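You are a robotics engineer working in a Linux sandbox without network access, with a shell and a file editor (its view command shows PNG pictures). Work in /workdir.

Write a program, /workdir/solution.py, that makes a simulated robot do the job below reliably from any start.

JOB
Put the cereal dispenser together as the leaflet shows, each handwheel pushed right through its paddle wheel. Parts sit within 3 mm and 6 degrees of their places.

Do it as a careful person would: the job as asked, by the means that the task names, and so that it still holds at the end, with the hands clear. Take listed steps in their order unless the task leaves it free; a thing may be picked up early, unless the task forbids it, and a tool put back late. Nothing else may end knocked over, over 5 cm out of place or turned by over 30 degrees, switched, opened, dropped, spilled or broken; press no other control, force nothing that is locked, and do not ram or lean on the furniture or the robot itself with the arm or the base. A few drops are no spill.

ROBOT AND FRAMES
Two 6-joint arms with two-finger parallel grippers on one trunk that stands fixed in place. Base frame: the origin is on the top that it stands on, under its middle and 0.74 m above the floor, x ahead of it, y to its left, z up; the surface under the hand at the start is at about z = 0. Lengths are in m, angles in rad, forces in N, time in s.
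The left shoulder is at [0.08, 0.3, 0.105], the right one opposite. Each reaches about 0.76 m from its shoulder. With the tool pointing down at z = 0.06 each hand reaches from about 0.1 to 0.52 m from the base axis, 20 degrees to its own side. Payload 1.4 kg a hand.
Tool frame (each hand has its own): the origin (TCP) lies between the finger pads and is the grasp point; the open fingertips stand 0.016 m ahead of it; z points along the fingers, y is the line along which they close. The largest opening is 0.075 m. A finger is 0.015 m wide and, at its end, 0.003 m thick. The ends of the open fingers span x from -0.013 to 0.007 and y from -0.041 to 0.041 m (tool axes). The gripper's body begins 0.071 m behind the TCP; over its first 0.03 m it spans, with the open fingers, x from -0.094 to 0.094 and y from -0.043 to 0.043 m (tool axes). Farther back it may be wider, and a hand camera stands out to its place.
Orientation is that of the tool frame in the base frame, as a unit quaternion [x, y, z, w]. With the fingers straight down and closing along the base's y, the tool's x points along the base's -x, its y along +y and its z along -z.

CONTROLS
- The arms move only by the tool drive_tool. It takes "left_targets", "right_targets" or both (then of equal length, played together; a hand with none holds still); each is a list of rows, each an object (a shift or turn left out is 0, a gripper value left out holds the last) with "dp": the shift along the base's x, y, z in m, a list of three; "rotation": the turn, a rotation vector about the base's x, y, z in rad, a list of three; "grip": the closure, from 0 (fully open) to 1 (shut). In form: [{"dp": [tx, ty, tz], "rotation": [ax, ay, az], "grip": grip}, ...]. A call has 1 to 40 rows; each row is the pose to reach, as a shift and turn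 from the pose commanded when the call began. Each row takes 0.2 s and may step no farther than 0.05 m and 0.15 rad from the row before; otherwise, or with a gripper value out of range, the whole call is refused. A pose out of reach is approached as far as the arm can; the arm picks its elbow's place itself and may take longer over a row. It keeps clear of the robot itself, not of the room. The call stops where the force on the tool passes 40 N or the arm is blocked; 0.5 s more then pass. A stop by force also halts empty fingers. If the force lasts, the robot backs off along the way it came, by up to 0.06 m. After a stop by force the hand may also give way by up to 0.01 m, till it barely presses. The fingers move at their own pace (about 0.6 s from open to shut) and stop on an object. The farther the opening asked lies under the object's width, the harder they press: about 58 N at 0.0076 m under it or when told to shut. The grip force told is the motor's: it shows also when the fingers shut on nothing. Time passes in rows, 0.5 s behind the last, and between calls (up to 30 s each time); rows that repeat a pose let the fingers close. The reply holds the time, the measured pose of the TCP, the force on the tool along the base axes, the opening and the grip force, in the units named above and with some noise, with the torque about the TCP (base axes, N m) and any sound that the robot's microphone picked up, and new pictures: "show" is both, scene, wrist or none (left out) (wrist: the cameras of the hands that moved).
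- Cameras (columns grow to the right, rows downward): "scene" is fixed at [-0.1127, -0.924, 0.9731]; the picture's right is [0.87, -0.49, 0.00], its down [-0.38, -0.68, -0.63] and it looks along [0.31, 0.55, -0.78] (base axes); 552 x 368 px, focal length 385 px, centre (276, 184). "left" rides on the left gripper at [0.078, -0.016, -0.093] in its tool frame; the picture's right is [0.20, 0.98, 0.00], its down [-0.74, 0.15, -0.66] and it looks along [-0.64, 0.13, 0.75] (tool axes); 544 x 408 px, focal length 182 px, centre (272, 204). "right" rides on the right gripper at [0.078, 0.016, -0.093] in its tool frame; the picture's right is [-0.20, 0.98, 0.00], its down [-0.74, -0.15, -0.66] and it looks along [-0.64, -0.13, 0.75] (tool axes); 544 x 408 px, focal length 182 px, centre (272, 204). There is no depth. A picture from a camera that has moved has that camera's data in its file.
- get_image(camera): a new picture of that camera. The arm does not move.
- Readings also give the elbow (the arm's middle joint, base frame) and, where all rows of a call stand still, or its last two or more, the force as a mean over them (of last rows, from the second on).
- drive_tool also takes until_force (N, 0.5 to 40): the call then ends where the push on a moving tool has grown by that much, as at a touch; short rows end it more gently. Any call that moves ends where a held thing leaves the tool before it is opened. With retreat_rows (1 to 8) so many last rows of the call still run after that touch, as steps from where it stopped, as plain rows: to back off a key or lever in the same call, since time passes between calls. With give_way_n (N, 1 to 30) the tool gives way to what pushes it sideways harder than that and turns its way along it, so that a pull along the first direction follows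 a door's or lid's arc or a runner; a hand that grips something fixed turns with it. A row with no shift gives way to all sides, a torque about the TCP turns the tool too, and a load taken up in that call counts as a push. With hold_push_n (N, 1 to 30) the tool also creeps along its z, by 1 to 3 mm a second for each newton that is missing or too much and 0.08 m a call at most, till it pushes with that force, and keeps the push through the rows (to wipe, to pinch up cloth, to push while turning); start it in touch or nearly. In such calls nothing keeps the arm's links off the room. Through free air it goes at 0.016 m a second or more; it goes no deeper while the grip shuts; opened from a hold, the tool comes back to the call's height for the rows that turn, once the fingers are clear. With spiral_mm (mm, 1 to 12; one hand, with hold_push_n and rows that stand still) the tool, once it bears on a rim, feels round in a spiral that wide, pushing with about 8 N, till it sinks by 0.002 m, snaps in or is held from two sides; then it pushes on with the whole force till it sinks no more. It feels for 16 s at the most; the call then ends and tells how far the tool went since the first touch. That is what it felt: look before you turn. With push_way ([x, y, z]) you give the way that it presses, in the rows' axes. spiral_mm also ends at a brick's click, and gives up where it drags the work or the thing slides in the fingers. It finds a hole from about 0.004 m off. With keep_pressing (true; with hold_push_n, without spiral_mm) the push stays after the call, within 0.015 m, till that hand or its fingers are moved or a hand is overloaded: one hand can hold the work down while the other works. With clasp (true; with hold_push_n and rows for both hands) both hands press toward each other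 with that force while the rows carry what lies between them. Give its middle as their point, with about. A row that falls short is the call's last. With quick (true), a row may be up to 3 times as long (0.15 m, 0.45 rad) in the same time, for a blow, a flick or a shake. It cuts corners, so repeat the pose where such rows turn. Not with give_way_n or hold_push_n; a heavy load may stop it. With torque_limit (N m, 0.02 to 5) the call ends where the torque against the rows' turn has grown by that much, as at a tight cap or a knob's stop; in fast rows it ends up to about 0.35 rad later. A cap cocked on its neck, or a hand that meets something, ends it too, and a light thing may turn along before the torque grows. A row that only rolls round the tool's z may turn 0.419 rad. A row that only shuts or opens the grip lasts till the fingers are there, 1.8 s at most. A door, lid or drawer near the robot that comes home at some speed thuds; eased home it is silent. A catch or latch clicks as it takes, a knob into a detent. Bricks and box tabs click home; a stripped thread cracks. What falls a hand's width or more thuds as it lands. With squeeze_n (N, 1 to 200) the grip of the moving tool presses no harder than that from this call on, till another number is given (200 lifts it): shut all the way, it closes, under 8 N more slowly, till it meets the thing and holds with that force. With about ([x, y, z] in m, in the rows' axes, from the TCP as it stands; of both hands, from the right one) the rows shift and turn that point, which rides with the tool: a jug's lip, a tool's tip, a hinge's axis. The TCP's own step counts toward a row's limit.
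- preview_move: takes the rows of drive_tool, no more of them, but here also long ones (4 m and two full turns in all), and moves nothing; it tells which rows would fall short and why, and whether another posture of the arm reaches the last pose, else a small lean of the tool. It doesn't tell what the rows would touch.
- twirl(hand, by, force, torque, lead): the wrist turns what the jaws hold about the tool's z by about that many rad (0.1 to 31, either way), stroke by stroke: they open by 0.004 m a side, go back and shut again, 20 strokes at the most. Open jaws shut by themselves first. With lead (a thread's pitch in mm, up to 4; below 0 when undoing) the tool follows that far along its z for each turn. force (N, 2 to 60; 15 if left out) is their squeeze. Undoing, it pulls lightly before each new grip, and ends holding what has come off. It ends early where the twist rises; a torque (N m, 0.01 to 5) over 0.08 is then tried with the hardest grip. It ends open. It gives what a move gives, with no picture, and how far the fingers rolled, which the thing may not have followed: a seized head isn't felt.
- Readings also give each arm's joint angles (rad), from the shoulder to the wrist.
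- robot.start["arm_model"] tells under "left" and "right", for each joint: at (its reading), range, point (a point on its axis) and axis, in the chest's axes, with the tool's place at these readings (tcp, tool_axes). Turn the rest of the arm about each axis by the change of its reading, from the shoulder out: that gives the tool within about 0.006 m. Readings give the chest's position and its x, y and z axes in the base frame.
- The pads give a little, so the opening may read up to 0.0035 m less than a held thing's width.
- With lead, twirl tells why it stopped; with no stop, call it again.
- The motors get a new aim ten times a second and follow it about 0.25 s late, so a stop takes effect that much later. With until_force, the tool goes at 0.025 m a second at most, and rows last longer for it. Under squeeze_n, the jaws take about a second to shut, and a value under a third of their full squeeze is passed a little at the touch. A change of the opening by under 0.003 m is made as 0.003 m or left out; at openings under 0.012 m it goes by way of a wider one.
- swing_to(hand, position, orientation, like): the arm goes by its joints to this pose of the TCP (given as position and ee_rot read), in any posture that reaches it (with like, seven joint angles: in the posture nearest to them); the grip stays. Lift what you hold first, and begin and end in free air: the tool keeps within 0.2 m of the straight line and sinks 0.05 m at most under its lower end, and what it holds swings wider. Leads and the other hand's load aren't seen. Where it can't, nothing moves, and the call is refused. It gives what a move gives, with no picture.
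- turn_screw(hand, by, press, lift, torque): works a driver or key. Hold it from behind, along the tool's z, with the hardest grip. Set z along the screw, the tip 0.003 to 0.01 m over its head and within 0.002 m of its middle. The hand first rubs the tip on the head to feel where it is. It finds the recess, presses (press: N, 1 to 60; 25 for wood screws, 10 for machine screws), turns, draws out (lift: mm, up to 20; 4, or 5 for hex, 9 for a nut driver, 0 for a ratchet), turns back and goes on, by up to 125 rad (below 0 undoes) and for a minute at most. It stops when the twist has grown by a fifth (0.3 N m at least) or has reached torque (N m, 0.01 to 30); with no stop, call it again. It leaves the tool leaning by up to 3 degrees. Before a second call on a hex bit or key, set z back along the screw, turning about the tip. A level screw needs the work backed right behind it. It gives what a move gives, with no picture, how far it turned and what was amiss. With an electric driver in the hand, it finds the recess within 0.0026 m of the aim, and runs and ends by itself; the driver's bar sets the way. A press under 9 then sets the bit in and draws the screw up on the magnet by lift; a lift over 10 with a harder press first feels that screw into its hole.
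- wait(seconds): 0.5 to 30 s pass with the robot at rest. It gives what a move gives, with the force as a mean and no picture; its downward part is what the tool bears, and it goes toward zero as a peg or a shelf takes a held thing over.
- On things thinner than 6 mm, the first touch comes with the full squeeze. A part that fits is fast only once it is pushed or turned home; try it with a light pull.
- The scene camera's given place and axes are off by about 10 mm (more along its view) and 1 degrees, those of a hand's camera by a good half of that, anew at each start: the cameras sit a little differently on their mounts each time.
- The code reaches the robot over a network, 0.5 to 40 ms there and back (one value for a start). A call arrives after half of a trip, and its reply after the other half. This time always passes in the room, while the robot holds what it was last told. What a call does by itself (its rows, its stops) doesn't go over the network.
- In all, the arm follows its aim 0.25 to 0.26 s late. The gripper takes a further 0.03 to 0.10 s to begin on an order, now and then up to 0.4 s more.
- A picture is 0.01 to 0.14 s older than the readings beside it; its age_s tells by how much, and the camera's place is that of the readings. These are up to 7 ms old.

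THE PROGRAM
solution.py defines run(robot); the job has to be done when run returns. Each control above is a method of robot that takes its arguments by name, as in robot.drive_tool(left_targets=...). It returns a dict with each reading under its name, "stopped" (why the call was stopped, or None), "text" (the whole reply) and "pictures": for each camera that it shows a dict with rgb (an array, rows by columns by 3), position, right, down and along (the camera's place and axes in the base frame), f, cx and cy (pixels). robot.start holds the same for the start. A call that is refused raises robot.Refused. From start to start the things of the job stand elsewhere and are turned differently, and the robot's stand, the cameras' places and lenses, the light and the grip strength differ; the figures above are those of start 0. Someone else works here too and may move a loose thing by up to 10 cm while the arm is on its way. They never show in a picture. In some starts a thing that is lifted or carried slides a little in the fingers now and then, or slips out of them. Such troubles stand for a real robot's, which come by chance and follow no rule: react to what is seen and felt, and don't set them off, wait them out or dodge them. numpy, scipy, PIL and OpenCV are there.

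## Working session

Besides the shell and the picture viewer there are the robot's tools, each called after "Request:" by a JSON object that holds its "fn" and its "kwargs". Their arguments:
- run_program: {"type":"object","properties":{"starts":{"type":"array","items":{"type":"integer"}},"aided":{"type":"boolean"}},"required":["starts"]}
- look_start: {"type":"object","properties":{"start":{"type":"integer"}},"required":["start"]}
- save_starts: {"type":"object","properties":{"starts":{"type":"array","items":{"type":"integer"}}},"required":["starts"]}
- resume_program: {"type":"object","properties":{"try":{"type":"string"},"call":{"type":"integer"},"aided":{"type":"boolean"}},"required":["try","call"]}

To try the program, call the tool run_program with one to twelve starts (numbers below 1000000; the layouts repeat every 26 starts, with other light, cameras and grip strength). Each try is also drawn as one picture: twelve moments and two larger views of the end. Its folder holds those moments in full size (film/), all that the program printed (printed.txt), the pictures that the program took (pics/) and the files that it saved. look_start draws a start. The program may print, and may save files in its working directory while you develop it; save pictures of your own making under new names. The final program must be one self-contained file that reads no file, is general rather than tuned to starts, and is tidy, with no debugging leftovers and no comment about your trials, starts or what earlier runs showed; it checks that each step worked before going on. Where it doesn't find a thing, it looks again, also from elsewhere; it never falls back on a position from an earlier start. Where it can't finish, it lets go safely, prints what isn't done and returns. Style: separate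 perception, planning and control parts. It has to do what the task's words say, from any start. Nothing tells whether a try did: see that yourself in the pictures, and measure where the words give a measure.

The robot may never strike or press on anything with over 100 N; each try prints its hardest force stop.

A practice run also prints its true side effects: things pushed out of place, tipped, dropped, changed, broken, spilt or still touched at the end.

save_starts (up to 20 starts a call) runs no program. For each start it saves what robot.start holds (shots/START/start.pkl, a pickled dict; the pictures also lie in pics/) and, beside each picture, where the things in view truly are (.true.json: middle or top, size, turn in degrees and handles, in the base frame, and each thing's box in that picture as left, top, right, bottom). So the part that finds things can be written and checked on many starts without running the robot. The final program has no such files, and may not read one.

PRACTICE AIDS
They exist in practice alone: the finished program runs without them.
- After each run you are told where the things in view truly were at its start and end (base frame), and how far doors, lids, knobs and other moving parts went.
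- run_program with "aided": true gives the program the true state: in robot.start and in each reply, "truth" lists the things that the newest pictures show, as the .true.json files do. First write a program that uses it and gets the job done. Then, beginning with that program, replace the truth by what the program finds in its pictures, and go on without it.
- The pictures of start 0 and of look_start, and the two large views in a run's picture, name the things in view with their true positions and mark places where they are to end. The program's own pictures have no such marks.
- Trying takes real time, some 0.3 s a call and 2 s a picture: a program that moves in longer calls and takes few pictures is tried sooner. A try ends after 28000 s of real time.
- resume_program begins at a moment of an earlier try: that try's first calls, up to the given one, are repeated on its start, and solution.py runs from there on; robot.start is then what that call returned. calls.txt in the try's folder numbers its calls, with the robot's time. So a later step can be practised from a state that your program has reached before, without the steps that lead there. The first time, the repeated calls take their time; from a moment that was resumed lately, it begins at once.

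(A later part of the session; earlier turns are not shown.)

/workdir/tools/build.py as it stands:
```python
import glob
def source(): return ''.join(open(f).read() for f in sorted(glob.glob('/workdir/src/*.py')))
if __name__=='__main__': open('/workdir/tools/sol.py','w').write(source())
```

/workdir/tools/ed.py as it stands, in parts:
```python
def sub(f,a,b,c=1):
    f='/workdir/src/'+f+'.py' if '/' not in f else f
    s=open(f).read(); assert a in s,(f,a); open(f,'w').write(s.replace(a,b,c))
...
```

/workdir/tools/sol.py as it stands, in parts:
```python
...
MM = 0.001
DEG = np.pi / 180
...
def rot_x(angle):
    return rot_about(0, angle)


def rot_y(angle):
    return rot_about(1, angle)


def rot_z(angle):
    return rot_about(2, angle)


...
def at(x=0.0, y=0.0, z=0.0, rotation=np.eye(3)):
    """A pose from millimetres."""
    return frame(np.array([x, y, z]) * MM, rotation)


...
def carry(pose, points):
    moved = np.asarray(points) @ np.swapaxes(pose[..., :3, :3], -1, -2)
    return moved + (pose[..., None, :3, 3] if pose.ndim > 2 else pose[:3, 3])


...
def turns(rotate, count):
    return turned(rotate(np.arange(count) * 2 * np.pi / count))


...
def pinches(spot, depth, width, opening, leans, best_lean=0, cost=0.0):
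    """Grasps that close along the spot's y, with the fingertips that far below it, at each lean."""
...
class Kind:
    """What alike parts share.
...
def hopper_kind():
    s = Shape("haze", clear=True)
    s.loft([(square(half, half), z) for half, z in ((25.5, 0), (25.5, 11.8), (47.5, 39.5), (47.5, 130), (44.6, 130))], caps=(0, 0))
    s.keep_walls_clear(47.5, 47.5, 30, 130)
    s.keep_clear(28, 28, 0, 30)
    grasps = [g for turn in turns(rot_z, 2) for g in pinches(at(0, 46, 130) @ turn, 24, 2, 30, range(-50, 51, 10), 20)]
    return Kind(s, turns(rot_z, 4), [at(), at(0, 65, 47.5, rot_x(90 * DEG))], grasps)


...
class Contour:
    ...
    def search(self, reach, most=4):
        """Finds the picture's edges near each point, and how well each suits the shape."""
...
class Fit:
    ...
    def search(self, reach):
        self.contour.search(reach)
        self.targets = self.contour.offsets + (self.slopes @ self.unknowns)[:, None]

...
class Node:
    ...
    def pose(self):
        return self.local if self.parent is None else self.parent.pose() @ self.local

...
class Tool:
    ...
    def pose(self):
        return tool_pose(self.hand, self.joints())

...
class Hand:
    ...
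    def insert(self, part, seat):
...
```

```bash
cd /workdir; cat src/n_handle.py
```

```text
# ======================================================================================
# Control: taking a part, putting it in its place and checking that it is there
# ======================================================================================

PRESS = 2.5 * MM


class Hand:
    """One arm, guided by the eyes."""

    def __init__(self, robot, world, eyes, name):
        self.world, self.eyes, self.name = world, eyes, name
        self.arm, self.tool = Arm(robot, world, name), world.tools[name]
        self.gripped = None

    def look(self, watched=()):
        return self.eyes.look(self.name, watched)

    def body(self, opening=0.0):
        return present_body(self.world, self.name, opening)

    def go(self, goal, grip=None, settle=False, short=0.0):
        """Goes to a tool pose, or stops that far short of it. Tells whether there was a way to go."""
        body = self.body(grip or 0.0)
        path = Route(body, self.tool.joints(), joints_for(self.name, goal)).find()
        if path is None:
            raise Trouble(f"the {self.name} arm finds no clear way")
        path = dense(path, 0.01)
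        count = np.flatnonzero(apart(tool_pose(self.name, path), goal) >= short).max(initial=0)
        if count:
            self.arm.travel(path[:count + 1], body, grip, settle)
        return count > 0

    def park(self):
        if np.abs(self.tool.joints() - PARKED[self.name]).max() > 8 * DEG:
            self.go(tool_pose(self.name, PARKED[self.name]))

    def rise(self):
        """Goes straight up from the start, over everything that stands on the table."""
        start = self.tool.pose()
        outward = unit((start[:3, 3] - arm_root(self.name)) * [1, 1, 0])
        pitched = rot_exp(np.cross(outward, UP) * 22 * DEG) @ start[:3, :3]
        poses = np.array([start, shifted(start, 0.015 * UP), frame(start[:3, 3] + 0.1 * UP - 0.04 * outward, pitched)])
        self.arm.travel(joints_for(self.name, poses), self.body())

    def withdraw(self, shift):
        self.arm.glide([shifted(self.tool.pose(), shift)], step=5 * MM, tail=3, free=False)

    def confirm(self, part, expected):
        """Makes sure that a part still lies where the plan has it. Tells whether it showed."""
        sight = self.look([part])
        if part.misses or not part.known:
            raise Change(f"the {part.name} is not where it was")
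        part.relabel(part.pose(), expected)
        if apart(part.pose(), expected) > 0.012 or angle_between(part.pose(), expected) > 10 * DEG:
            raise Change(f"the {part.name} has moved")
        return part in sight.fits

    def approach(self, part, hold):
        """Brings the open hand over a part, with a look from a safe distance on the way."""
        relative = inverse(hold.place.pose) @ hold.tool
        hover = lambda: shifted(part.pose() @ relative, hold.back)
        shown = self.go(hover(), hold.grasp.opening, short=0.08) and self.confirm(part, hold.place.pose)
        self.go(hover(), hold.grasp.opening, settle=True)
        for _ in range(3):
            if not (self.confirm(part, hold.place.pose) or shown):
                raise Trouble(f"the {part.name} does not show from above")
            if apart(self.tool.pose(), hover()) < 6 * MM:
                break
            self.arm.glide([hover()])
        return hover(), part.pose() @ relative

    def close_on(self, part, hover, target, grasp):
        self.arm.glide([hover, target], step=5 * MM)
        if apart(self.tool.pose(), target) > 1.5 * MM:
            self.arm.glide([target])
        self.arm.grip(0.0)
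        if abs(self.tool.opening + 1.2 * MM - grasp.width) > 4 * MM or self.tool.opening < 0.4 * grasp.width:
            raise Trouble(f"the fingers did not close on the {part.name} as they should")

    def take(self, part, hold):
        hover, target = self.approach(part, hold)
        try:
            self.close_on(part, hover, target, hold.grasp)
        except Trouble:
            self.arm.relax()
            self.arm.grip(hold.grasp.opening)
            self.withdraw(hover[:3, 3] - self.tool.pose()[:3, 3])
            raise
        variants = part.kind.symmetries @ hold.grasp.pose
        actual = inverse(part.pose()) @ self.tool.pose()
        nominal = variants[np.argmin(angle_between(variants, actual) + 10 * apart(variants, actual))]
        grasp = nudged(nominal, offset(nominal, actual) * [1, 0, 1, 0, 1, 0])
        part.put(self.tool, inverse(grasp), spread((2, 0.7, 2), (1.5, 3, 1.5)))
        part.grasp, self.gripped = hold.grasp, self.tool.opening
        self.withdraw(hold.place.way)
        self.watch_held(part)

    def watch_held(self, part, others=()):
        """Sees how a part sits in the fingers now, and whether some others have moved. Tells what showed."""
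        part.loosen(spread((0.5, 0.2, 0.5), (0.3, 0.6, 0.3)))
        sight = self.look([part, *others])
        if part.misses == 1:
            sight = self.look([part, *others])
        if self.is_empty():
            raise Change(f"the {part.name} has slipped out of the fingers")
        return sight.fits

    def is_empty(self):
        return self.tool.opening < max(self.gripped - 5 * MM, 0.4 * self.gripped)

    def carry_near(self, part, place):
        """Carries a part toward its place, and makes sure from a safe distance that nothing has moved there."""
        supports = [(support, support.pose()) for support in place.supports]
        if self.go(shifted(place.pose, place.way) @ inverse(part.local), short=0.11):
            self.eyes.look("scene")
            self.watch_held(part, place.supports[-1:])
        if any(not support.known or apart(support.pose(), pose) > 0.015 for support, pose in supports):
            raise Change("the stand has moved")

    def vantage(self, part, seat):
        """A tool pose near the front of a seat from which its supports show past the held part, and whether they will."""
        front, body = seat.pose_at(norm(seat.way)) @ inverse(part.local), self.body()
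        draws = np.random.default_rng(0).uniform(-1, 1, (2, 120, 3))
        tilts = Rotation.from_rotvec(draws[0] * np.linspace(-0.3, 0.55, 120).clip(0)[:, None]).as_matrix()
        poses = frame(front[:3, 3] + draws[1] * [0.065, 0.065, 0.02] + 0.035 * UP, tilts @ front[:3, :3])
        q = joints_for(self.name, poses)
        poses = poses[(body.spare(q) > 0.1) & (body.clearance(q) > 0.02)]
        shown = np.array([self.eyes.would_show(self.name, pose, seat.place().supports).sum() for pose in poses])
        for k in np.argsort(1500 * apart(poses, front) + 200 * angle_between(poses, front) - 80 * np.sqrt(np.minimum(shown, 200) / 30)):
            if Route(body, *joints_for(self.name, np.array([poses[k], front]))).is_straight(0.01):
                return poses[k], shown[k] > 60
        return front, False

    def align(self, part, seat):
        """Brings a held part right in front of its seat, looking and correcting in turn, and asking less each time."""
        for slack in np.geomspace(1, 3.5, 14) * MM:
            ready = seat.depth + 0.02 * part.kind.radius + 2 * slack
            self.arm.glide([seat.pose_at(ready) @ inverse(part.local)])
            across, along = seat.misfit(ready)
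            if across < slack and abs(along) < 2 * slack:
                self.watch_held(part)
                if part.misses > 1:
                    raise Trouble(f"it does not show how the {part.name} sits in the fingers")
                across, along = seat.misfit(ready)
                if across < 1.2 * slack and abs(along) < 3 * slack:
                    return
        raise Trouble(f"the {part.name} does not come in line with its place")

    def press(self, part, seat, aside, gap, feels, snug, enough):
        """Moves a held part on till that gap is left, feeling round where it bears on a rim. Tells if it got there."""
        target = lambda beyond: shifted(seat.pose_at(gap or -beyond), aside * (gap > 0))
        self.arm.glide([target(PRESS) @ inverse(part.local)], step=2 * MM, tail=5, free=False)
        for inner, (outer, beyond) in zip([1 * MM, *feels[:, 0]], feels):
            if seat.misfit(gap)[1] < snug:
                break
            self.arm.sweep(seat.spiral(target(beyond), inner, outer) @ inverse(part.local))
        self.watch_held(part)
        return seat.misfit(gap)[1] < enough

    def nest(self, part, seat):
        """Sets a part between low rails: its far corner first, well inside, then against the rails, the held wall last."""
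        half, hand = np.abs(part.kind.skin).max(0)[:2] / MM, inverse(part.local)[:2, 3] / MM
        sides, held = np.where(hand < 0, 1, -1), np.abs(hand) > 0.8 * half
        corner = at(*sides * half)
        for outward, height, rise in ((-4 - held, 11, 8), (-4 - held, -1.5, 8), (4.5, -1, 8), (4, -1, 5 * held), (1 + 2.5 * held, -1, -4 * held)):
            slopes = sides * rise / (2 * half)
            tipped = corner @ at(*sides * outward, height, rot_x(-slopes[1]) @ rot_y(slopes[0])) @ inverse(corner)
            self.arm.glide([seat.pose() @ tipped @ inverse(part.local)], step=2 * MM, tail=2, free=False)
        self.watch_held(part)
        across, along = seat.misfit(0.0)
        return along < seat.snug or (along < seat.slack and across < seat.snug)

    def engage(self, part, seat):
        """Takes a part from right in front of its seat into it."""
        if seat.railed:
            return self.nest(part, seat)
        aside = seat.next_aim() + seat.lead * self.tool.pose()[:3, 2] * [1, 1, 0]
        past_rim, home = seat.stages()
        if not self.press(part, seat, aside, *past_rim) or seat.upset() or not self.press(part, seat, aside, *home):
            return False
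        across, along = seat.misfit(0.0)
        if along < seat.snug + 1 * MM and across < 4.5 * MM and not seat.upset():
            return True
        return self.press(part, seat, aside, *home) and not seat.upset()

    def insert(self, part, seat):
        front, supports = lambda: seat.pose_at(norm(seat.way)) @ inverse(part.local), seat.place().supports
        vantage, in_sight = self.vantage(part, seat)
        self.go(vantage)
        if not any(seen.seated() or seen in supports for seen in self.watch_held(part, supports[-1:])) and in_sight:
            raise Trouble(f"the place for the {part.name} does not show")
        self.go(front(), settle=True)
        for _ in range(4 + 2 * seat.sideways):
            self.align(part, seat)
            if seat.upset():
                break
            if self.engage(part, seat):
                return
            self.withdraw((seat.depth + 3 * MM - seat.misfit(0.0)[1]) * seat.direction())
        seat.support.part.suspect = seat.upset() or not self.world.bears(seat.support.part)
        self.arm.glide([front()], tail=3)
        raise Trouble(f"the {part.name} does not go in")

    def centre(self, part, seat):
        """Draws the parts under a seated one back to the middle of their play, from where the handwheels pushed them."""
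        if seat.shallow and not seat.railed:
            middle = shifted(seat.pose_at(-1 * MM), -seat.off_centre())
            self.arm.glide([middle @ at(y=-1.0) @ inverse(part.local)], tail=6, free=False)

    def set_down(self, part, place):
        tool = lambda shift: shifted(place.pose, shift) @ inverse(part.local)
        self.go(tool(place.way), settle=True)
        self.watch_held(part)
        for beyond in (1.5 * MM, 7 * MM):
            self.arm.glide([tool(-beyond * UP)], step=3 * MM, tail=4, free=False)
            if (part.pose() - place.pose)[2, 3] < 6 * MM:
                return
        self.withdraw(place.way)
        raise Trouble(f"the {part.name} does not come down on the table")

    def slide(self, part, place):
        """Draws a heavy part over the table."""
        start = part.kind.level(part.pose())
        count = int(max(apart(start, place.pose), part.kind.radius * angle_between(start, place.pose)) / 0.01) + 1
        self.arm.haul([blend(start, place.pose, k / count) @ inverse(start) @ self.tool.pose() for k in range(1, count + 1)])
        part.loosen(spread((3, 1, 3), (2, 6, 2)))
        self.watch_held(part)

    def let_go(self, part, seat):
        self.arm.relax()
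        self.arm.grip(part.grasp.release())
        if seat:
            part.sit(seat.support.part, seat.local, seat.play)
        else:
            part.lay(part.kind.level(part.pose()), 5, 4)

    def push_home(self, seat, holding, beyond):
        """Pushes with the fingers on a handwheel's knob, leaning as in that tool pose and aiming that far beyond its seat."""
        touch = touching(self.name, seat, holding)
        clear, pushed = (shifted(touch, gap * seat.direction()) for gap in (12 * MM + max(seat.misfit(0.0)[1], 0), -beyond))
        self.arm.glide([clear], tail=4)
        self.arm.grip(PUSH_OPENING)
        self.arm.glide([pushed], step=2.5 * MM, tail=5, free=False)
        self.arm.glide([clear], tail=2, free=False)
        seat.part.sit(seat.support.part, seat.local, seat.play)

    def push_again(self, seat, touch):
        """Comes back to a seated handwheel and pushes it while it stands out; lightly at first, to keep its chute centred."""
        relative = inverse(seat.pose()) @ touch
        self.go(shifted(touch, STAND_OFF * seat.direction()), PUSH_OPENING, settle=True)
        for beyond, enough in np.array([(-1.5, 2.3), (1, 2.8), (4, 3.2)]) * MM:
            seat.part.loosen(spread((0, 3, 0), 0))
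            shown = seat.part in self.look([seat.part]).fits
            chute_out = np.clip(seat.off_centre() @ seat.direction(), 0, 1.5 * MM)
            if shown and seat.misfit(0.0)[1] + chute_out < enough:
                break
            self.push_home(seat, seat.pose() @ relative, beyond + chute_out)
            self.withdraw((STAND_OFF - 12 * MM) * seat.direction())

    def nudge(self, seat, path):
        """Pushes a seated part about with the fingertips, along a path in its axes. Tells whether it then showed."""
        self.go(seat.pose() @ path[0], PUSH_OPENING, settle=True)
        self.look([seat.part])
        for poses in np.split(path[1:], [2, 4]):
            self.arm.glide(seat.pose() @ poses, step=5 * MM, tail=4, free=False)
        seat.part.sit(seat.support.part, seat.local, seat.play)
        return seat.part in self.look([seat.part]).fits

    def put(self, part, hold, seat):
        """Brings a held part to its place and lets go. Tells whether it then showed."""
        if seat:
            self.carry_near(part, hold.place)
            self.insert(part, seat)
            self.centre(part, seat)
        elif hold.place.way.any():
            self.carry_near(part, hold.place)
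            self.set_down(part, hold.place)
        else:
            self.slide(part, hold.place)
        self.let_go(part, seat)
        if seat and "handwheel" in part.name:
            self.push_home(seat, self.tool.pose(), 8 * MM)
            self.arm.grip(part.grasp.release())
        self.withdraw(hold.back)
        return part in self.look([part]).fits
```

```bash
cd /workdir; for s in 045_start13 045_start24 045_start6 027_start11; do echo "=== $s"; grep -E "FOUND hopper|MOVE hopper|DONE hopper|TROUBLE|STOPP|FINISH|grip .* -> (4[0-9]|5[0-9])" runs/$s/log.txt | cut -c1-200 | head -20; done; cat tools/tipsim.py; cat tools/drop_exp.py | head -50; ls runs | sed 's/_start.*//' | uniq -c | tr '\n' ' '
```

```text
=== 045_start13
 55   104   grip 0 -> 57.4
 62   112 FOUND hopper right [408.  44.  65.] T [-109.6  214.2   48. ] yaw -37 tilt 90 z [0.0, 0.095] bel [-102.  -32.   19.] st [0.272, -0.201]
 65   114 TROUBLE the chute is not where it was
 65   114 TROUBLE the chute is not where it was 
 72   133   grip 0 -> 57.4
 82   144 TROUBLE the chute is not where it was
 82   144 TROUBLE the chute is not where it was 
119   209 FOUND hopper right [ 129. -790.   65.] T [461.3  95.7  54. ] yaw 256 tilt 90 z [0.0, 0.108] bel [  78. -370.   10.] st [0.272, -0.201]
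174   307 FOUND hopper left [ 305. -599.   65.] T [489.9 112.7  48. ] yaw -16 tilt 90 z [0.0, 0.095] bel [ -98. -172.   17.] st [0.272, -0.201]
236   424 FOUND hopper left [425. 123.  65.] T [-109.6  214.2   48. ] yaw -37 tilt 90 z [0.0, 0.095] bel [-176.    3.   18.] st [0.272, -0.201]
245   444   grip 47 -> 47.3
259   465   grip 47 -> 47.3
272   489 FOUND hopper right [ 176. -521.   65.] T [489.9 112.7  48. ] yaw -16 tilt 90 z [0.0, 0.095] bel [-202. -281.   17.] st [0.272, -0.201]
274   493   grip 47 -> 47.3
=== 045_start24
 37    66 TROUBLE the hopper has moved
 37    66 TROUBLE the hopper has moved 
 47    90   grip 0 -> 57.6
 58   113 FOUND hopper right [345.  -4.  65.] T [-245.1  155.5   51. ] yaw -7 tilt 81 z [-0.006, 0.107] bel [ 59. -76.  15.] st [0.28, -0.201]
 58   113 TROUBLE the chute has moved
 58   113 TROUBLE the chute has moved 
 65   129   grip 0 -> 57.2
 75   140 TROUBLE the chute is not where it was
 75   140 TROUBLE the chute is not where it was 
120   224 FOUND hopper right [ 409. -898.   65.] T [233.  131.4  65. ] yaw 1 tilt 0 z [0.0, 0.13] bel [477. -80.  -2.] st [0.28, -0.201]
139   261 FOUND hopper right [  65. -415.   65.] T [233.  131.4  65. ] yaw 1 tilt 0 z [0.0, 0.13] bel [ -39. -373.    0.] st [0.28, -0.201]
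185   369 FOUND hopper left [394. 105.  65.] T [-257.6  160.8   48. ] yaw -7 tilt 90 z [0.0, 0.095] bel [-32. -21.  18.] st [0.28, -0.201]
227   444   grip 47 -> 47.3
242   467   grip 47 -> 47.1
251   482 FOUND hopper right [  53. -430.   65.] T [233.  131.4  65. ] yaw 1 tilt 0 z [0.0, 0.13] bel [ -26. -386.    0.] st [0.28, -0.201]
257   494   grip 47 -> 47.3
=== 045_start6
 43    75 TROUBLE the right arm does not reach there
 43    75 TROUBLE the right arm does not reach there 
 54    98   grip 0 -> 57.5
 70   127   grip 0 -> 57.5
 80   141 FOUND hopper right [422. -71.  65.] T [-315.7   94.8   55. ] yaw 59 tilt 90 z [0.0, 0.109] bel [70. 18. 11.] st [0.269, -0.302]
 80   141 TROUBLE the chute is not where it was
 80   141 TROUBLE the chute is not where it was 
129   225 TROUBLE the tray has moved
129   225 TROUBLE the tray has moved 
134   237 FOUND hopper right [ 527. -594.   65.] T [312.7 352.3  48. ] yaw 44 tilt 90 z [0.0, 0.095] bel [-55. -63.  16.] st [0.269, -0.302]
186   339   grip 47 -> 47.5
189   342 FOUND hopper right [ 554. -584.   65.] T [312.7 352.3  48. ] yaw 44 tilt 90 z [0.0, 0.095] bel [-69. -38.  17.] st [0.269, -0.302]
=== 027_start11
 19    38 MOVE hopper right 3.7 [ 0.44 -0.58] [ 34.  16.  87.  49. 105.  27.] [-42.  24.  77.  47.  91.   2.] plan 7s
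 39    86   DONE hopper  T [366.8 235.9  65. ] yaw -42 tilt 0 z [0.0, 0.13] bel [ 1. -4.  3.] st [0.212, -0.204]
 39    86 MOVE hopper right 3.8 [ 0.16 -0.8 ] [ -6.   8.  97.  44.  83. -12.] [-84.  33.  63.  52.  93.   5.] plan 0s
 57   116   DONE hopper  T [599.9 -29.8  65. ] yaw 274 tilt 0 z [0.0, 0.13] bel [-1. -7.  2.] st [0.212, -0.204]
143   273 TROUBLE the right arm stopped: stopped in row 7 (right hand): the force on the tool passed its limit at 40 N (the readings are from after the stop); the commanded pose is now the measured on
156   303 TROUBLE the right arm stopped: stopped in row 7 (right hand): the force on the tool passed its limit at 42 N (the readings are from after the stop); the commanded pose is now the measured on
171   337 TROUBLE the right arm stopped: stopped in row 6 (right hand): the force on the tool passed its limit at 41 N (the readings are from after the stop); the commanded pose is now the measured on
190   376 TROUBLE the right arm stopped: stopped in row 6 (right hand): the force on the tool passed its limit at 42 N (the readings are from after the stop); the commanded pose is now the measured on
212   423 TROUBLE the right arm stopped: stopped in row 4 (right hand): the force on the tool passed its limit at 42 N (the readings are from after the stop); the commanded pose is now the measured on
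232   465 TROUBLE the right arm stopped: stopped in row 6 (right hand): the force on the tool passed its limit at 41 N (the readings are from after the stop); the commanded pose is now the measured on
250   498 TROUBLE the tray has moved T [ 366.  -224.6   10. ] yaw 0 tilt 0 z [0.0, 0.02] bel [-13.   1.  -1.] st [0.298, -0.185]
308   616   grip 49 -> 49.2
335   673   grip 49 -> 49.2
344   690   grip 0 -> 57.4
369   731 TROUBLE the right arm stopped: out of reach T [ 221.9 -165.2   33. ] yaw -25 tilt 0 z [0.0, 0.066] bel [1. 2. 0.] st [0.298, -0.185]
373   737 TROUBLE the right arm stopped: out of reach T [ 221.9 -165.2   33. ] yaw -25 tilt 0 z [0.0, 0.066] bel [1. 2. 0.] st [0.298, -0.185]
377   744 TROUBLE the right arm stopped: out of reach T [ 221.9 -165.2   33. ] yaw -25 tilt 0 z [0.0, 0.066] bel [1. 2. 0.] st [0.298, -0.185]
379   747 TROUBLE the right arm stopped: out of reach T [ 221.9 -165.2   33. ] yaw -25 tilt 0 z [0.0, 0.066] bel [1. 2. 0.] st [0.298, -0.185]
383   757 TROUBLE the right arm stopped: out of reach T [ 221.9 -165.2   33. ] yaw -25 tilt 0 z [0.0, 0.066] bel [1. 2. 0.] st [0.298, -0.185]
385   759 TROUBLE the right arm stopped: out of reach T [ 221.9 -165.2   33. ] yaw -25 tilt 0 z [0.0, 0.066] bel [1. 2. 0.] st [0.298, -0.185]
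"""tipsim.py name lie N seed: can the planner get a tipped part into its seat?"""
exec(open('/workdir/tools/plansim.py').read().split("if __name__")[0])
name,lie,N=sys.argv[1],int(sys.argv[2]),int(sys.argv[3]); rng=np.random.default_rng(int(sys.argv[4])); ok=0
for k in range(N):
    n=int(rng.choice([0,1,2,3,5,6,7,9,10,11,13,14,16]))
    W=world_from_truth(n); W.drop_spares()
    if len(W.known())<13: continue
    P=Planner(W)
    for h in SIDES: W.tools[h].q=PARKED[h].copy()
    seat=[s for s in P.seats if name in s.part.name][rng.integers(2)]
    site=P.choose_site(W.layout())
    if site is not None: P.stand.local=site
    P.reviewed=P.stand.pose()
    for s in P.seats[:P.seats.index(seat)]: s.part.put(s.support.part,s.local,spread(1,1))
    p=seat.part; a,b=p.pose()[:3,3],seat.pose()[:3,3]
    room=Room({q:x for q,x in W.layout().items() if q is not p},W.rests)
    while True:
        xy=(a+rng.uniform(0,.7)*(b-a))[:2]+rng.normal(size=2)*.075; yaw=rng.uniform(-180,180)
        pose=frame((*xy,0),rot_z(yaw*DEG))@p.kind.lies[lie]
        if room.floor_gaps(carry(pose,p.kind.skin)).min()>.003: break
    p.lay(pose,1,1); p.fallen=True; out='%2d (%.2f,%.2f,%4.0f)'%(n,*xy,yaw); T0=time.time()
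    for it in range(7):
        mv=P.next_move()
        if mv is None: out+=' STUCK'; break
        out+=' %s%s%s%.0f'%(mv.part.name[:2],'' if mv.seat else '>' if mv.put.place.pose[2,2]>.9 or 'wheel' in mv.part.name else '~',mv.take.hand[0].upper(),mv.cost)+('*' if W.caution<1 else '')
        if mv.seat: mv.part.put(mv.seat.support.part,mv.seat.local,spread(1,1))
        else: mv.part.lay(mv.put.place.pose,1,1)
        mv.part.times_moved+=1
        if seat.taken(): ok+=1; break
    print(out,'%.0fs'%(time.time()-T0),flush=True)
print(name,'ok',ok,'of',N)
"""take each part, carry it up and on, let it fall, note how it lies"""
exec(open('/workdir/tools/dev.py').read())
def drop_run(robot):
    global REC
    hook(99); REC=Rec(robot); job=Job(REC); job.survey(); W=job.world; pl=job.planner; rng=np.random.default_rng(int(REC.start['left_position'][0]*1e4))
    order=sorted(pl.seats,key=lambda s:-s.part.kind.middle[2])
    for seat in order:
        p=seat.part
        if p.name in('bridge',): continue
        for rep in range(2):
            if not p.known: break
            try:
                hs=[h for d in pl.holds(p,Place(p.pose()),W.layout(),True).values() for h in d.values()]
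                if not hs: break
                h=min(hs,key=lambda h:h.cost+rng.uniform(0,1)); hand=job.hands[h.hand]; job.hands[other(h.hand)].park(); hand.take(p,h)
                t=hand.tool.pose(); inward=unit((arm_root(h.hand)-t[:3,3])*[1,1,0])
                goal=frame(t[:3,3]+rng.uniform(.06,.15)*UP,rot_exp(rng.normal(size=3)*.12+np.cross(-inward,UP)*.15)@t[:3,:3])
                try: hand.go(goal)
                except Trouble: hand.withdraw(.05*UP)
                z=carry(p.pose(),p.kind.skin)[:,2].min(); m=p.middle(); hand.arm.grip(p.grasp.release()); REC.wait(seconds=2); p.lose(); job.eyes.look('scene'); hand.look()
                job.eyes.look('scene')
                c=[t for t in REC.T if TN.get(t['name'])==p.name]
                t=min(c,key=lambda t:norm((t['centre']-m)[:2])) if c else None
                log('DROP',p.name,'from %.0f'%(z/MM),t and ('moved %.0f z %.0f tilt %d %s'%(norm((t['centre']-m)[:2])/MM,t['centre'][2]/MM,t['tilt'],t['foot_top_z'])),'known',p.known)
            except Trouble as e:
                log('TROUBLE',e); job.recover()
                for q in W.held(): job.hands[q.parent.hand].arm.grip(.06); q.lose()
                break
      1 002       1 004       1 005       1 006       2 007       4 008       1 009       1 010       2 011       1 012       1 013       1 014       1 015       1 016       1 017       3 018       1 019       1 020       1 021       1 022       1 023       1 024       2 025       1 026       8 027       3 028       1 029       8 030       8 031       1 032       1 033       1 034       1 035       1 036       1 037       1 038       1 039       1 040       1 041       6 042       1 043       1 044       3 045       3 046       9 047       1 048       1 049       1 050       1 051       1 052       8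 053       1 054       1 055       1 056      12 057      12 058       1 059      12 060       1 061       1 062       1 063       1 064       1 065       1 066       1 067       1 068      12 069      12 070      10 071 
```

```bash
cd /workdir; grep -h "TROUBLE.*\(left the tool\|slipped out\)" runs/0[5-7]*/log.txt | wc -l; for f in runs/0[5-7]*/log.txt; do python3 - "$f" <<'E'
import sys,re
L=open(sys.argv[1]).read().split('\n'); mv=''
for i,l in enumerate(L):
    if ' MOVE ' in l: mv=l
    if 'TROUBLE' in l and ('left the tool' in l or 'slipped out' in l):
        nxt=[x for x in L[i:] if 'FOUND' in x][:1]
        m=re.search(r'MOVE (.*?) (left|right) \S+ (\S+)',mv)
        print(sys.argv[1].split('/')[1], m.group(1), m.group(3), '|', re.sub(r'\s+',' ',nxt[0])[:110] if nxt else '', '| FIN' if any('FINISHED' in x for x in L) else '| ---')
E
done; ls -d runs/0[5-7]* | wc -l
```

```text
12
053_start288 green lid seat | 495 1047 FOUND green lid scene [ 368. -551. 16.] T [431.7 36.7 16. ] yaw 6 tilt 0 z [0.0, 0.032] bel [ 1. -3.  | FIN
053_start288 green lid seat | 510 1071 FOUND green lid scene [ 386. -525. 16.] T [408.1 57.7 16. ] yaw -9 tilt 0 z [0.0, 0.032] bel [ 1. -3. | FIN
057_start271 green lid [ | 622 1195 FOUND green lid scene [ 340. -462. 16.] T [275.9 40.3 16. ] yaw 59 tilt 0 z [0.0, 0.032] bel [ 1. -2. | FIN
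058_start309 green lid seat | 504 1016 FOUND green lid scene [ 363. -491. 16.] T [313.1 31.1 16. ] yaw -34 tilt 0 z [0.0, 0.032] bel [1. 3.  | FIN
060_start309 bridge [0.12 | 136 262 FOUND bridge scene [289. 288. 6.] T [-459.3 79. 6. ] yaw 70 tilt 0 z [0.0, 0.012] bel [-2. 4. -0.] st  | FIN
060_start321 tray seat | 138 263 FOUND paddle wheel right [ 141. -613. 19.] T [ 234.7 -241. 19. ] yaw -13 tilt 90 z [0.0, 0.038] bel [- | ---
060_start325 green lid seat | 676 1482 FOUND green lid right [ 391. -558. 16.] T [365. 52.4 16. ] yaw -37 tilt 0 z [0.0, 0.032] bel [ 1. -1. | FIN
069_start323 tray seat |  | FIN
070_start344 tray seat |  75 154 FOUND tray scene [ 285. -777. 10.] T [536.5 41.1 10. ] yaw 71 tilt 0 z [0.0, 0.02] bel [ 2. -6. 2.] st | FIN
071_start350 hopper [ |  53 107 FOUND hopper right [ 511. -640. 47.] T [452. 162.3 48. ] yaw 203 tilt 90 z [0.0, 0.095] bel [ 9. 22. 1 | ---
071_start351 bridge [0.12 |  48 105 FOUND bridge scene [350. 288. 6.] T [-465.1 177.2 6. ] yaw 87 tilt 0 z [0.0, 0.012] bel [2. 4. 1.] st  | FIN
071_start356 bridge [ | 162 372 FOUND bridge right [127. -22. 6.] T [-184.4 -173.3 6. ] yaw 6 tilt 0 z [0.0, 0.012] bel [ 2. -1. -0.]  | FIN
93
```

```bash
cd /workdir; export OMP_NUM_THREADS=1 OPENBLAS_NUM_THREADS=1; for f in runs/0[4-7]*/log.txt; do python3 - "$f" <<'E'
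import sys,re
L=open(sys.argv[1]).read().split('\n'); mv=''
for i,l in enumerate(L):
    if ' MOVE ' in l: mv=l; j=i
    m=re.search(r'grip 0 -> ([\d.]+)',l)
    if m and 'MOVE hopper' in mv and (float(m.group(1))>6 or float(m.group(1))<1):
        print(sys.argv[1]); print('\n'.join(x[:170] for x in L[j:i+8])); break
E
done | head -60; (timeout 500 python3 tools/tipsim.py hopper 1 14 0 > /tmp/tip0.txt 2>&1 &) ; sleep 400; cat /tmp/tip0.txt
```

```text
14 (0.46,-0.42, 113) STUCK 1s
14 (0.26,-0.47,  83) STUCK 1s
 9 (0.43,-0.56,  53) STUCK 1s
 2 (0.19,0.08, 116) hoL7* 1s
 3 (0.36,-0.38,-174) STUCK 1s
 2 (0.29,-0.40,  52) STUCK 1s
 1 (0.48,-0.33, -40) hoR4 0s
 9 (0.15,-0.19,  10) STUCK 1s
13 (0.34,0.04, -83) ho>L7 hoR1 1s
 9 (0.43,-0.56, 140) STUCK 1s
 7 (0.28,0.03,-135) STUCK 1s
 6 (0.36,-0.49,  93) STUCK 1s
hopper ok 3 of 14
```

```bash
cd /workdir; export OMP_NUM_THREADS=1 OPENBLAS_NUM_THREADS=1; cat > tools/tip2.py <<'E'
import sys,os
sys.path.insert(0,'/workdir/tools')
import sol
from sol import *
base=sol.hopper_kind; V=os.environ['V']
def hk():
    k=base(); g=list(k.grasps)
    if 'N' in V: g+=[x for turn in turns(rot_z,2) for x in pinches(at(25.5,0,4,rot_y(90*DEG))@turn,28,51,72,range(-30,31,15),0,2.5)]
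    if 'S' in V: g+=[x for turn in turns(rot_z,2) for side in(-1,1) for x in pinches(at(0,46,130)@turn@at(side*15),16,2,30,(side*60,side*70,-side*60,-side*70),20,1.0)]
    k.grasps=g; return k
sol.hopper_kind=hk
exec(open('/workdir/tools/tipsim.py').read())
E
(V=N timeout 550 python3 tools/tip2.py hopper 1 24 0 > /tmp/tipN.txt 2>&1 &) ; V=S timeout 550 python3 tools/tip2.py hopper 1 24 0 > /tmp/tipS.txt 2>&1; sleep 15; paste /tmp/tipN.txt /tmp/tipS.txt | column -t -s$'\t'
```

```text
bash: column: command not found
```

```bash
cd /workdir; paste /tmp/tipN.txt /tmp/tipS.txt | expand -t 62
```

```text
14 (0.46,-0.42, 113) ho~R16* ho~R10 hoR4 4s                   14 (0.46,-0.42, 113) STUCK 1s
14 (0.26,-0.47,  83) ho~R16* ho~R10 hoR4 4s                   14 (0.26,-0.47,  83) STUCK 1s
 9 (0.43,-0.56,  53) ho~R18* ho~R11 hoR5 4s                    9 (0.43,-0.56,  53) STUCK 1s
 2 (0.19,0.08, 116) ho~L13 hoL6 2s                             2 (0.19,0.08, 116) hoL4 0s
 3 (0.36,-0.38,-174) ho~R10 hoR5 3s                            3 (0.36,-0.38,-174) ho~R19 hoR4 2s
 2 (0.29,-0.40,  52) ho~R16* ho~R11 ho>R5 hoR1 7s              2 (0.29,-0.40,  52) STUCK 1s
 1 (0.48,-0.33, -40) hoR4 0s                                   1 (0.48,-0.33, -40) hoR4 0s
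 9 (0.15,-0.19,  10) ho~R11 hoR4 2s                            9 (0.15,-0.19,  10) ho~R20 hoR4 4s
13 (0.34,0.04, -83) ho>L7 hoR1 1s                             13 (0.34,0.04, -83) hoL5 0s
 9 (0.43,-0.56, 140) STUCK 7s                                  9 (0.43,-0.56, 140) STUCK 1s
 7 (0.28,0.03,-135) STUCK 1s                                   7 (0.28,0.03,-135) ho~L19 hoL5 1s
 6 (0.36,-0.49,  93) ho~R16* ho~R10 hoR3 4s                    6 (0.36,-0.49,  93) STUCK 1s
16 (0.48,-0.56,  85) ho~R18* ho>R7 hoR1 2s                    16 (0.48,-0.56,  85) STUCK 1s
 2 (0.46,-0.35, 155) ho~R11 hoR4 3s                            2 (0.46,-0.35, 155) STUCK 1s
14 (0.34,-0.08,  98) ho~L13 hoR4 1s                           14 (0.34,-0.08,  98) STUCK 1s
 5 (0.35,-0.13,-104) hoR4 0s                                   5 (0.35,-0.13,-104) hoR4 0s
 5 (0.45,-0.45, 138) ho~R16* hoR7 3s                           5 (0.45,-0.45, 138) STUCK 1s
 7 (0.17,-0.34,  36) STUCK 1s                                  7 (0.17,-0.34,  36) hoR5 0s
13 (0.22,0.03, -46) ho~R12 ho>R5 hoR1 3s                      13 (0.22,0.03, -46) ho~R20 hoR4 3s
13 (0.10,-0.09,  98) STUCK 1s                                 13 (0.10,-0.09,  98) ho~L21 hoL5 1s
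 3 (0.36,-0.43,  67) ho~R16* ho~R10 hoR5 5s                    3 (0.36,-0.43,  67) STUCK 1s
 6 (0.13,-0.14, -84) hoR4 1s                                   6 (0.13,-0.14, -84) hoR4 1s
hopper ok 18 of 24                                            hopper ok 11 of 24
```

```bash
cd /workdir; export OMP_NUM_THREADS=1 OPENBLAS_NUM_THREADS=1; cp -r src old/src071; cat tools/ed.py; grep -n "\.grasps" src/*.py | cut -c1-190; cat src/m_control.py
```

```text
def sub(f,a,b,c=1):
    f='/workdir/src/'+f+'.py' if '/' not in f else f
    s=open(f).read(); assert a in s,(f,a); open(f,'w').write(s.replace(a,b,c))
def cut(f,a,b,new):
    """replace from the start of a up to (not including) b"""
    f='/workdir/src/'+f+'.py'; s=open(f).read(); i=s.index(a); j=s.index(b,i+1) if b else len(s); open(f,'w').write(s[:i]+new+s[j:])
src/d_parts.py:44:        self.shape, self.symmetries, self.lies, self.grasps = shape, symmetries, lies, grasps
src/k_plan.py:237:                            list(part.kind.grasps if grasps is None else grasps[hand]), taking) for hand in SIDES}


# ======================================================================================
# Control: moving an arm and its fingers
# ======================================================================================

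TREMOR = np.array([1.3, 1.0, -1.0, 1.0, 1.0, 1.0])
ROW_SHIFT, ROW_TURN, MOST_ROWS, STOP_GAP, LIGHTENING = 0.048, 0.145, 40, 1.2 * DEG, 3.0


class Trouble(Exception):
    """Something did not work as planned; the gravity tells how much that speaks against trying it the same way again."""

    gravity = 1.8


class Change(Trouble):
    """A thing has moved or slipped, so the plan no longer holds."""

    gravity = 0.6


class Cramped(Trouble):
    """A row came too near the robot itself, or a joint's stop."""


class DeadEnd(Exception):
    """The job cannot be finished."""


def dead_bands(q):
    """How far each joint's aim has to lead before it moves; shoulder and elbow stick more as they bear more."""
    upper = UPPER_ARM * np.sin(q[..., 1])
    fore = (rot_y(q[..., 1] + q[..., 2] - np.pi / 2) @ FOREARM)[..., 0]
    bands = np.zeros(q.shape) + [0.4, 0.45, 0.75, 1.42, 1.0, 0.78]
    bands[..., 1] += np.abs(4.5 * upper + 3.0 * fore + 0.1)
    bands[..., 2] += np.abs(2.1 * fore)
    return bands * DEG


def paced(q, durations):
    """Resamples postures so that each step lasts one row; the durations of the given steps are in rows."""
    clock = np.r_[0, np.cumsum(durations + 1e-9)]
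    ticks = np.linspace(0, clock[-1], int(np.ceil(clock[-1])) + 1)[1:]
    return np.stack([np.interp(ticks, clock, joint) for joint in q.T], 1)


class Arm:
    """Drives one arm to true poses. Its aim is the posture last commanded, as the motors read it."""

    def __init__(self, robot, world, hand):
        self.robot, self.world, self.hand, self.tool = robot, world, hand, world.tools[hand]
        self.aim, self.reply, self.vigour = self.tool.q.copy(), robot.start, np.ones(6)

    def send(self, rows, grip=None):
        base, poses = tool_pose(self.hand, self.aim), tool_pose(self.hand, rows)
        targets = [{"dp": (pose[:3, 3] - base[:3, 3]).tolist(), "rotation": rot_log(pose[:3, :3] @ base[:3, :3].T).tolist()}
                   for pose in poses]
        if grip is not None:
            targets[0]["grip"] = float(np.clip(1 - grip / WIDEST, 0, 1))
        try:
            self.reply = self.robot.drive_tool(**{self.hand + "_targets": targets})
        except self.robot.Refused as refusal:
            raise Trouble(f"a move was refused: {refusal}") from refusal
        self.world.note(self.reply)
        self.aim = self.tool.q.copy()
        if self.reply["stopped"]:
            raise Trouble(f"the {self.hand} arm {self.reply['stopped']}")
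        if "short by" in self.reply["text"]:
            raise Cramped(f"the {self.hand} arm does not reach there")
        self.aim = rows[-1].copy()

    def readings_for(self, pose):
        """The joints' readings for a true pose. Where a joint is at its stop, the tool leans rather than leave its place."""
        q, error = joints_for(self.hand, pose) - self.tool.misreading(), self.tool.misreading()
        free = (q > LOWER + STOP_GAP) & (q < UPPER - STOP_GAP)
        q = np.clip(q, LOWER + STOP_GAP, UPPER - STOP_GAP)
        for _ in range(0 if free.all() else 4):
            reached, weights = tool_pose(self.hand, q + error), 1 / spread(1, 3)
            slopes = jacobian(self.hand, q + error, reached)[:, free] * weights[:, None]
            q[free] += np.linalg.lstsq(slopes, offset(reached, pose) * weights, rcond=1e-3)[0]
        return q

    def drive(self, rows, grip=None):
        """Runs through postures, as the motors read them, with more rows where a step is too long."""
        steps, rows = [], np.clip(rows, LOWER + STOP_GAP, UPPER - STOP_GAP)
        for a, b in zip([self.aim, *rows], rows):
            poses = tool_pose(self.hand, np.array([a, b]))
            count = int(max(apart(*poses) / ROW_SHIFT, angle_between(*poses) / ROW_TURN)) + 1
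            steps += list(np.linspace(a, b, count + 1)[1:])
        for chunk in np.array_split(np.array(steps), (len(steps) - 1) // MOST_ROWS + 1):
            self.send(chunk, grip)

    def trembling(self, rows, tail, strength=1.0):
        """Adds the small to and fro that frees the joints from their friction, dying away over the tail."""
        sizes = strength * np.r_[np.full(len(rows), 1.65), np.linspace(1.95, 1.05, tail), 0]
        rows = np.concatenate([rows, np.repeat(rows[-1:], tail + 1, 0)])
        return rows + (sizes * (-1) ** np.arange(len(rows)))[:, None] * TREMOR * self.vigour * dead_bands(rows)

    def learn_from_rest(self):
        """In free air and after a tremor the arm should rest where it is aimed; a joint that stuck needs more vigour."""
        errors = self.tool.q - self.aim
        self.vigour = np.clip(self.vigour + 0.15 * ramp(np.abs(errors), 0.25 * DEG, 0.5 * DEG) - 0.03, 0.95, 1.35)
        self.aim += errors * (0.6 + 0.35 * ramp(np.abs(errors), 1 * DEG, 2.5 * DEG))

    def travel(self, path, body, grip=None, settle=False):
        """Follows true postures, slower where little room is left and toward the ends."""
        q = dense(path, 0.006)
        poses = tool_pose(self.hand, q)
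        turns_by = angle_between(poses[1:], poses[:-1])
        strides = np.maximum(apart(poses[1:], poses[:-1]), 0.2 * turns_by)
        gone = np.cumsum(strides)
        speeds = np.minimum(np.clip(0.8 * body.clearance(q[1:]), 0.011, 0.04), 0.01 + 0.6 * np.minimum(gone, gone[-1] - gone))
        rows = paced(q, np.maximum(strides / speeds, np.maximum(turns_by, np.abs(np.diff(q, axis=0)).max(1)) / 0.125))
        lead = 0.8 * dead_bands(rows) * np.tanh(np.diff(rows, axis=0, prepend=q[:1]) / 0.006)
        rows = rows - self.tool.misreading()
        self.drive(np.concatenate([rows + lead, self.trembling(rows[-1:], 7) if settle else rows[-1:] + lead[-1:]]), grip)
        self.aim = np.clip(self.aim, self.tool.q - 3 * DEG, self.tool.q + 3 * DEG)
        if settle:
            self.learn_from_rest()

    def glide(self, targets, step=4 * MM, tail=8, free=True):
        """Moves the tool straight through true poses, freed from friction."""
        poses = [self.tool.pose()]
        for target in targets:
            start = poses[-1]
            count = int(max(apart(start, target), 0.12 * angle_between(start, target)) / step) + 1
            poses += [blend(start, target, share) for share in np.linspace(0, 1, count + 1)[1:]]
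        rows = np.array([self.readings_for(pose) for pose in poses[1:]])
        lead = 0.2 * dead_bands(rows) * np.tanh(np.diff(rows, axis=0, prepend=self.tool.q[None]) / 0.006)
        lead[-1] = 0
        try:
            self.drive(self.trembling(rows + lead, tail))
        except Cramped:
            self.drive(self.trembling(rows[np.argmin(norm(rows - self.aim)):], tail, 0.45))
        if free:
            if apart(self.tool.pose(), poses[-1]) > 6 * MM and norm(self.reply[self.hand + "_contact_force"]) > 12:
                raise Trouble(f"the {self.hand} hand has met something")
            self.learn_from_rest()

    def sweep(self, poses):
        """Leads the tool through true poses that lie close together, one for each row."""
        self.drive(self.trembling(joints_for(self.hand, poses) - self.tool.misreading(), 2))

    def haul(self, path):
        """Moves the tool along true poses against a drag, aiming ahead by what the soft joints give, and lifting a little."""
        lead, rise, k = np.zeros(6), 0.0, 0
        for _ in range(len(path) + 18):
            self.drive(np.linspace(self.aim, self.readings_for(shifted(path[k], rise * UP)) + lead, 4)[1:])
            force, behind = self.reply[self.hand + "_contact_force"], apart(self.tool.pose(), path[k])
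            lead = np.clip(lead + 0.8 * (self.readings_for(path[k]) - self.tool.q), -30 * DEG, 30 * DEG)
            rise += 0.6 * MM * (force[2] + LIGHTENING)
            if (k == len(path) - 1 and behind < 5 * MM) or norm(force) > 30:
                break
            k = min(k + (behind < 0.012), len(path) - 1)

    def relax(self):
        count = int(np.abs(self.aim - self.tool.q).max() / (3 * DEG)) + 1
        self.drive(np.linspace(self.aim, self.tool.q, count + 1)[1:])

    def grip(self, opening):
        self.send(self.aim[None], opening)
```

```bash
cd /workdir; export OMP_NUM_THREADS=1 OPENBLAS_NUM_THREADS=1; python3 - <<'E'
import sys; sys.path.insert(0,'tools')
from sol import *
for l in (-30,-10,0,10,30):
    g=pinches(at(25.5,0,5,rot_y(90*DEG)@rot_z(np.pi)),28,51,72,(l,))[0]
    print(l,g.pose[:3,0].round(2),g.pose[:3,2].round(2),(g.pose[:3,3]/MM).round(1),(carry(g.pose,np.array([(6,0,16),(-3,0,16),(-11,0,11),(6,0,-10)])*MM)/MM).round(0)[:,[0,2]].tolist())
E
```

```text
-30 [ 0.5  -0.   -0.87] [-0.87 -0.   -0.5 ] [12.9  0.   8.1] [[2.0, -5.0], [-2.0, 3.0], [-2.0, 12.0], [25.0, 8.0]]
-10 [ 0.17 -0.   -0.98] [-0.98 -0.   -0.17] [13.8  0.   5.4] [[-1.0, -3.0], [-2.0, 6.0], [1.0, 14.0], [25.0, 1.0]]
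0 [ 0. -0. -1.] [-1.  0. -0.] [13.5 -0.   4. ] [[-2.0, -2.0], [-2.0, 7.0], [3.0, 15.0], [24.0, -2.0]]
10 [-0.17 -0.   -0.98] [-0.98  0.    0.17] [14.3 -0.   2.6] [[-2.0, -1.0], [-1.0, 8.0], [5.0, 15.0], [23.0, -5.0]]
30 [-0.5  -0.   -0.87] [-0.87  0.    0.5 ] [14.4 -0.   0.1] [[-2.0, 3.0], [2.0, 11.0], [10.0, 15.0], [20.0, -10.0]]
```

```bash
cd /workdir; export OMP_NUM_THREADS=1 OPENBLAS_NUM_THREADS=1; python3 - <<'E'
import sys; sys.path.insert(0,'tools')
from sol import *
for l in (-30,-20,-10,0,10,30):
    g=pinches(at(25.5,0,5,rot_y(90*DEG)),28,51,72,(l,))[0]
    print(l,g.pose[:3,0].round(2),g.pose[:3,2].round(2),(g.pose[:3,3]/MM).round(1),(carry(g.pose,np.array([(6,0,16),(-3,0,16),(-11,0,11),(6,0,-10)])*MM)/MM).round(0)[:,[0,2]].tolist())
E
python3 - <<'E'
exec(open('/workdir/tools/ed.py').read())
sub('d_parts',"""range(-50, 51, 10), 20)]
    return Kind(s, turns(rot_z, 4), [at(), at(0, 65, 47.5, rot_x(90 * DEG))], grasps)""","""range(-50, 51, 10), 20)]
    by_the_neck = pinches(at(25.5, 0, 5, rot_y(90 * DEG)), 28, 51, 72, (-30, -20, -10, 0, 10), 0, 2.5)
    return Kind(s, turns(rot_z, 4), [at(), at(0, 65, 47.5, rot_x(90 * DEG))], grasps + by_the_neck)""")
E
python3 tools/build.py; (timeout 550 python3 tools/tipsim.py hopper 1 24 1 > /tmp/tipS.txt 2>&1 &) ; timeout 550 python3 tools/tipsim.py hopper 1 24 0 > /tmp/tipN.txt 2>&1; sleep 15; paste /tmp/tipN.txt /tmp/tipS.txt | expand -t 62
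```

```text
-30 [0.5  0.   0.87] [-0.87  0.    0.5 ] [12.9  0.   1.9] [[2.0, 15.0], [-2.0, 7.0], [-2.0, -2.0], [25.0, 2.0]]
-20 [0.34 0.   0.94] [-0.94  0.    0.34] [13.6  0.   3.2] [[1.0, 14.0], [-2.0, 6.0], [-1.0, -3.0], [25.0, 5.0]]
-10 [0.17 0.   0.98] [-0.98  0.    0.17] [13.8  0.   4.6] [[-1.0, 13.0], [-2.0, 4.0], [1.0, -4.0], [25.0, 9.0]]
0 [-0.  0.  1.] [-1.  0. -0.] [13.5  0.   6. ] [[-2.0, 12.0], [-2.0, 3.0], [3.0, -5.0], [24.0, 12.0]]
10 [-0.17  0.    0.98] [-0.98  0.   -0.17] [14.3  0.   7.4] [[-2.0, 11.0], [-1.0, 2.0], [5.0, -5.0], [23.0, 15.0]]
30 [-0.5   0.    0.87] [-0.87  0.   -0.5 ] [14.4  0.   9.9] [[-2.0, 7.0], [2.0, -1.0], [10.0, -5.0], [20.0, 20.0]]
14 (0.46,-0.42, 113) STUCK 1s                                  7 (0.35,-0.39, 121) ho~R11 hoR6 2s
14 (0.26,-0.47,  83) ho~R14 hoR4 1s                           16 (0.38,-0.10, 151) ho>L7* hoR1 1s
 9 (0.43,-0.56,  53) STUCK 1s                                 16 (0.20,-0.43, -43) ho>R9 hoR1 2s
 2 (0.19,0.08, 116) ho~L13 hoL6 2s                             0 (0.46,-0.38,-109) STUCK 1s
 3 (0.36,-0.38,-174) ho~R10 hoR5 2s                           16 (0.33,-0.12,  95) ho~L13 hoR4 1s
 2 (0.29,-0.40,  52) STUCK 1s                                  3 (0.45,-0.31,-134) ho~R16 ho>R6 hoR1 3s
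 1 (0.48,-0.33, -40) hoR4 0s                                   5 (0.33,-0.10,  25) ho~R12 hoR4 2s
 9 (0.15,-0.19,  10) ho~R11 hoR4 2s                            9 (0.24,-0.07, -18) ho~R12 hoR4 2s
13 (0.34,0.04, -83) ho>L7 hoR1 1s                             16 (0.50,-0.44,  27) STUCK 1s
 9 (0.43,-0.56, 140) STUCK 6s                                  7 (0.31,-0.42,  -1) STUCK 1s
 7 (0.28,0.03,-135) STUCK 1s                                   2 (0.40,-0.10,-166) ho~R12* ho>R6 hoR1 4s
 6 (0.36,-0.49,  93) STUCK 1s                                 14 (0.53,-0.46, 180) STUCK 1s
16 (0.48,-0.56,  85) STUCK 1s                                 16 (0.19,-0.14,  -7) ho~R11 hoR4 2s
 2 (0.46,-0.35, 155) ho~R11 hoR4 2s                            7 (0.31,0.02,-105) ho>R7 hoR1 1s
14 (0.34,-0.08,  98) ho~L13 hoR4 1s                            7 (0.15,-0.03,-163) STUCK 1s
 5 (0.35,-0.13,-104) hoR4 0s                                   7 (0.24,0.04,-142) STUCK 1s
 5 (0.45,-0.45, 138) ho~R15 hoR5 1s                            3 (0.31,-0.39, -17) hoR6* 1s
 7 (0.17,-0.34,  36) STUCK 1s                                  3 (0.41,-0.18,-175) ho~R12 hoR5 2s
13 (0.22,0.03, -46) ho~R12 ho>R5 hoR1 3s                       7 (0.17,-0.02,-141) STUCK 1s
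13 (0.10,-0.09,  98) STUCK 1s                                 hopper ok 12 of 24
 3 (0.36,-0.43,  67) STUCK 1s                                 
 6 (0.13,-0.14, -84) hoR4 1s                                  
hopper ok 12 of 24                                            
```

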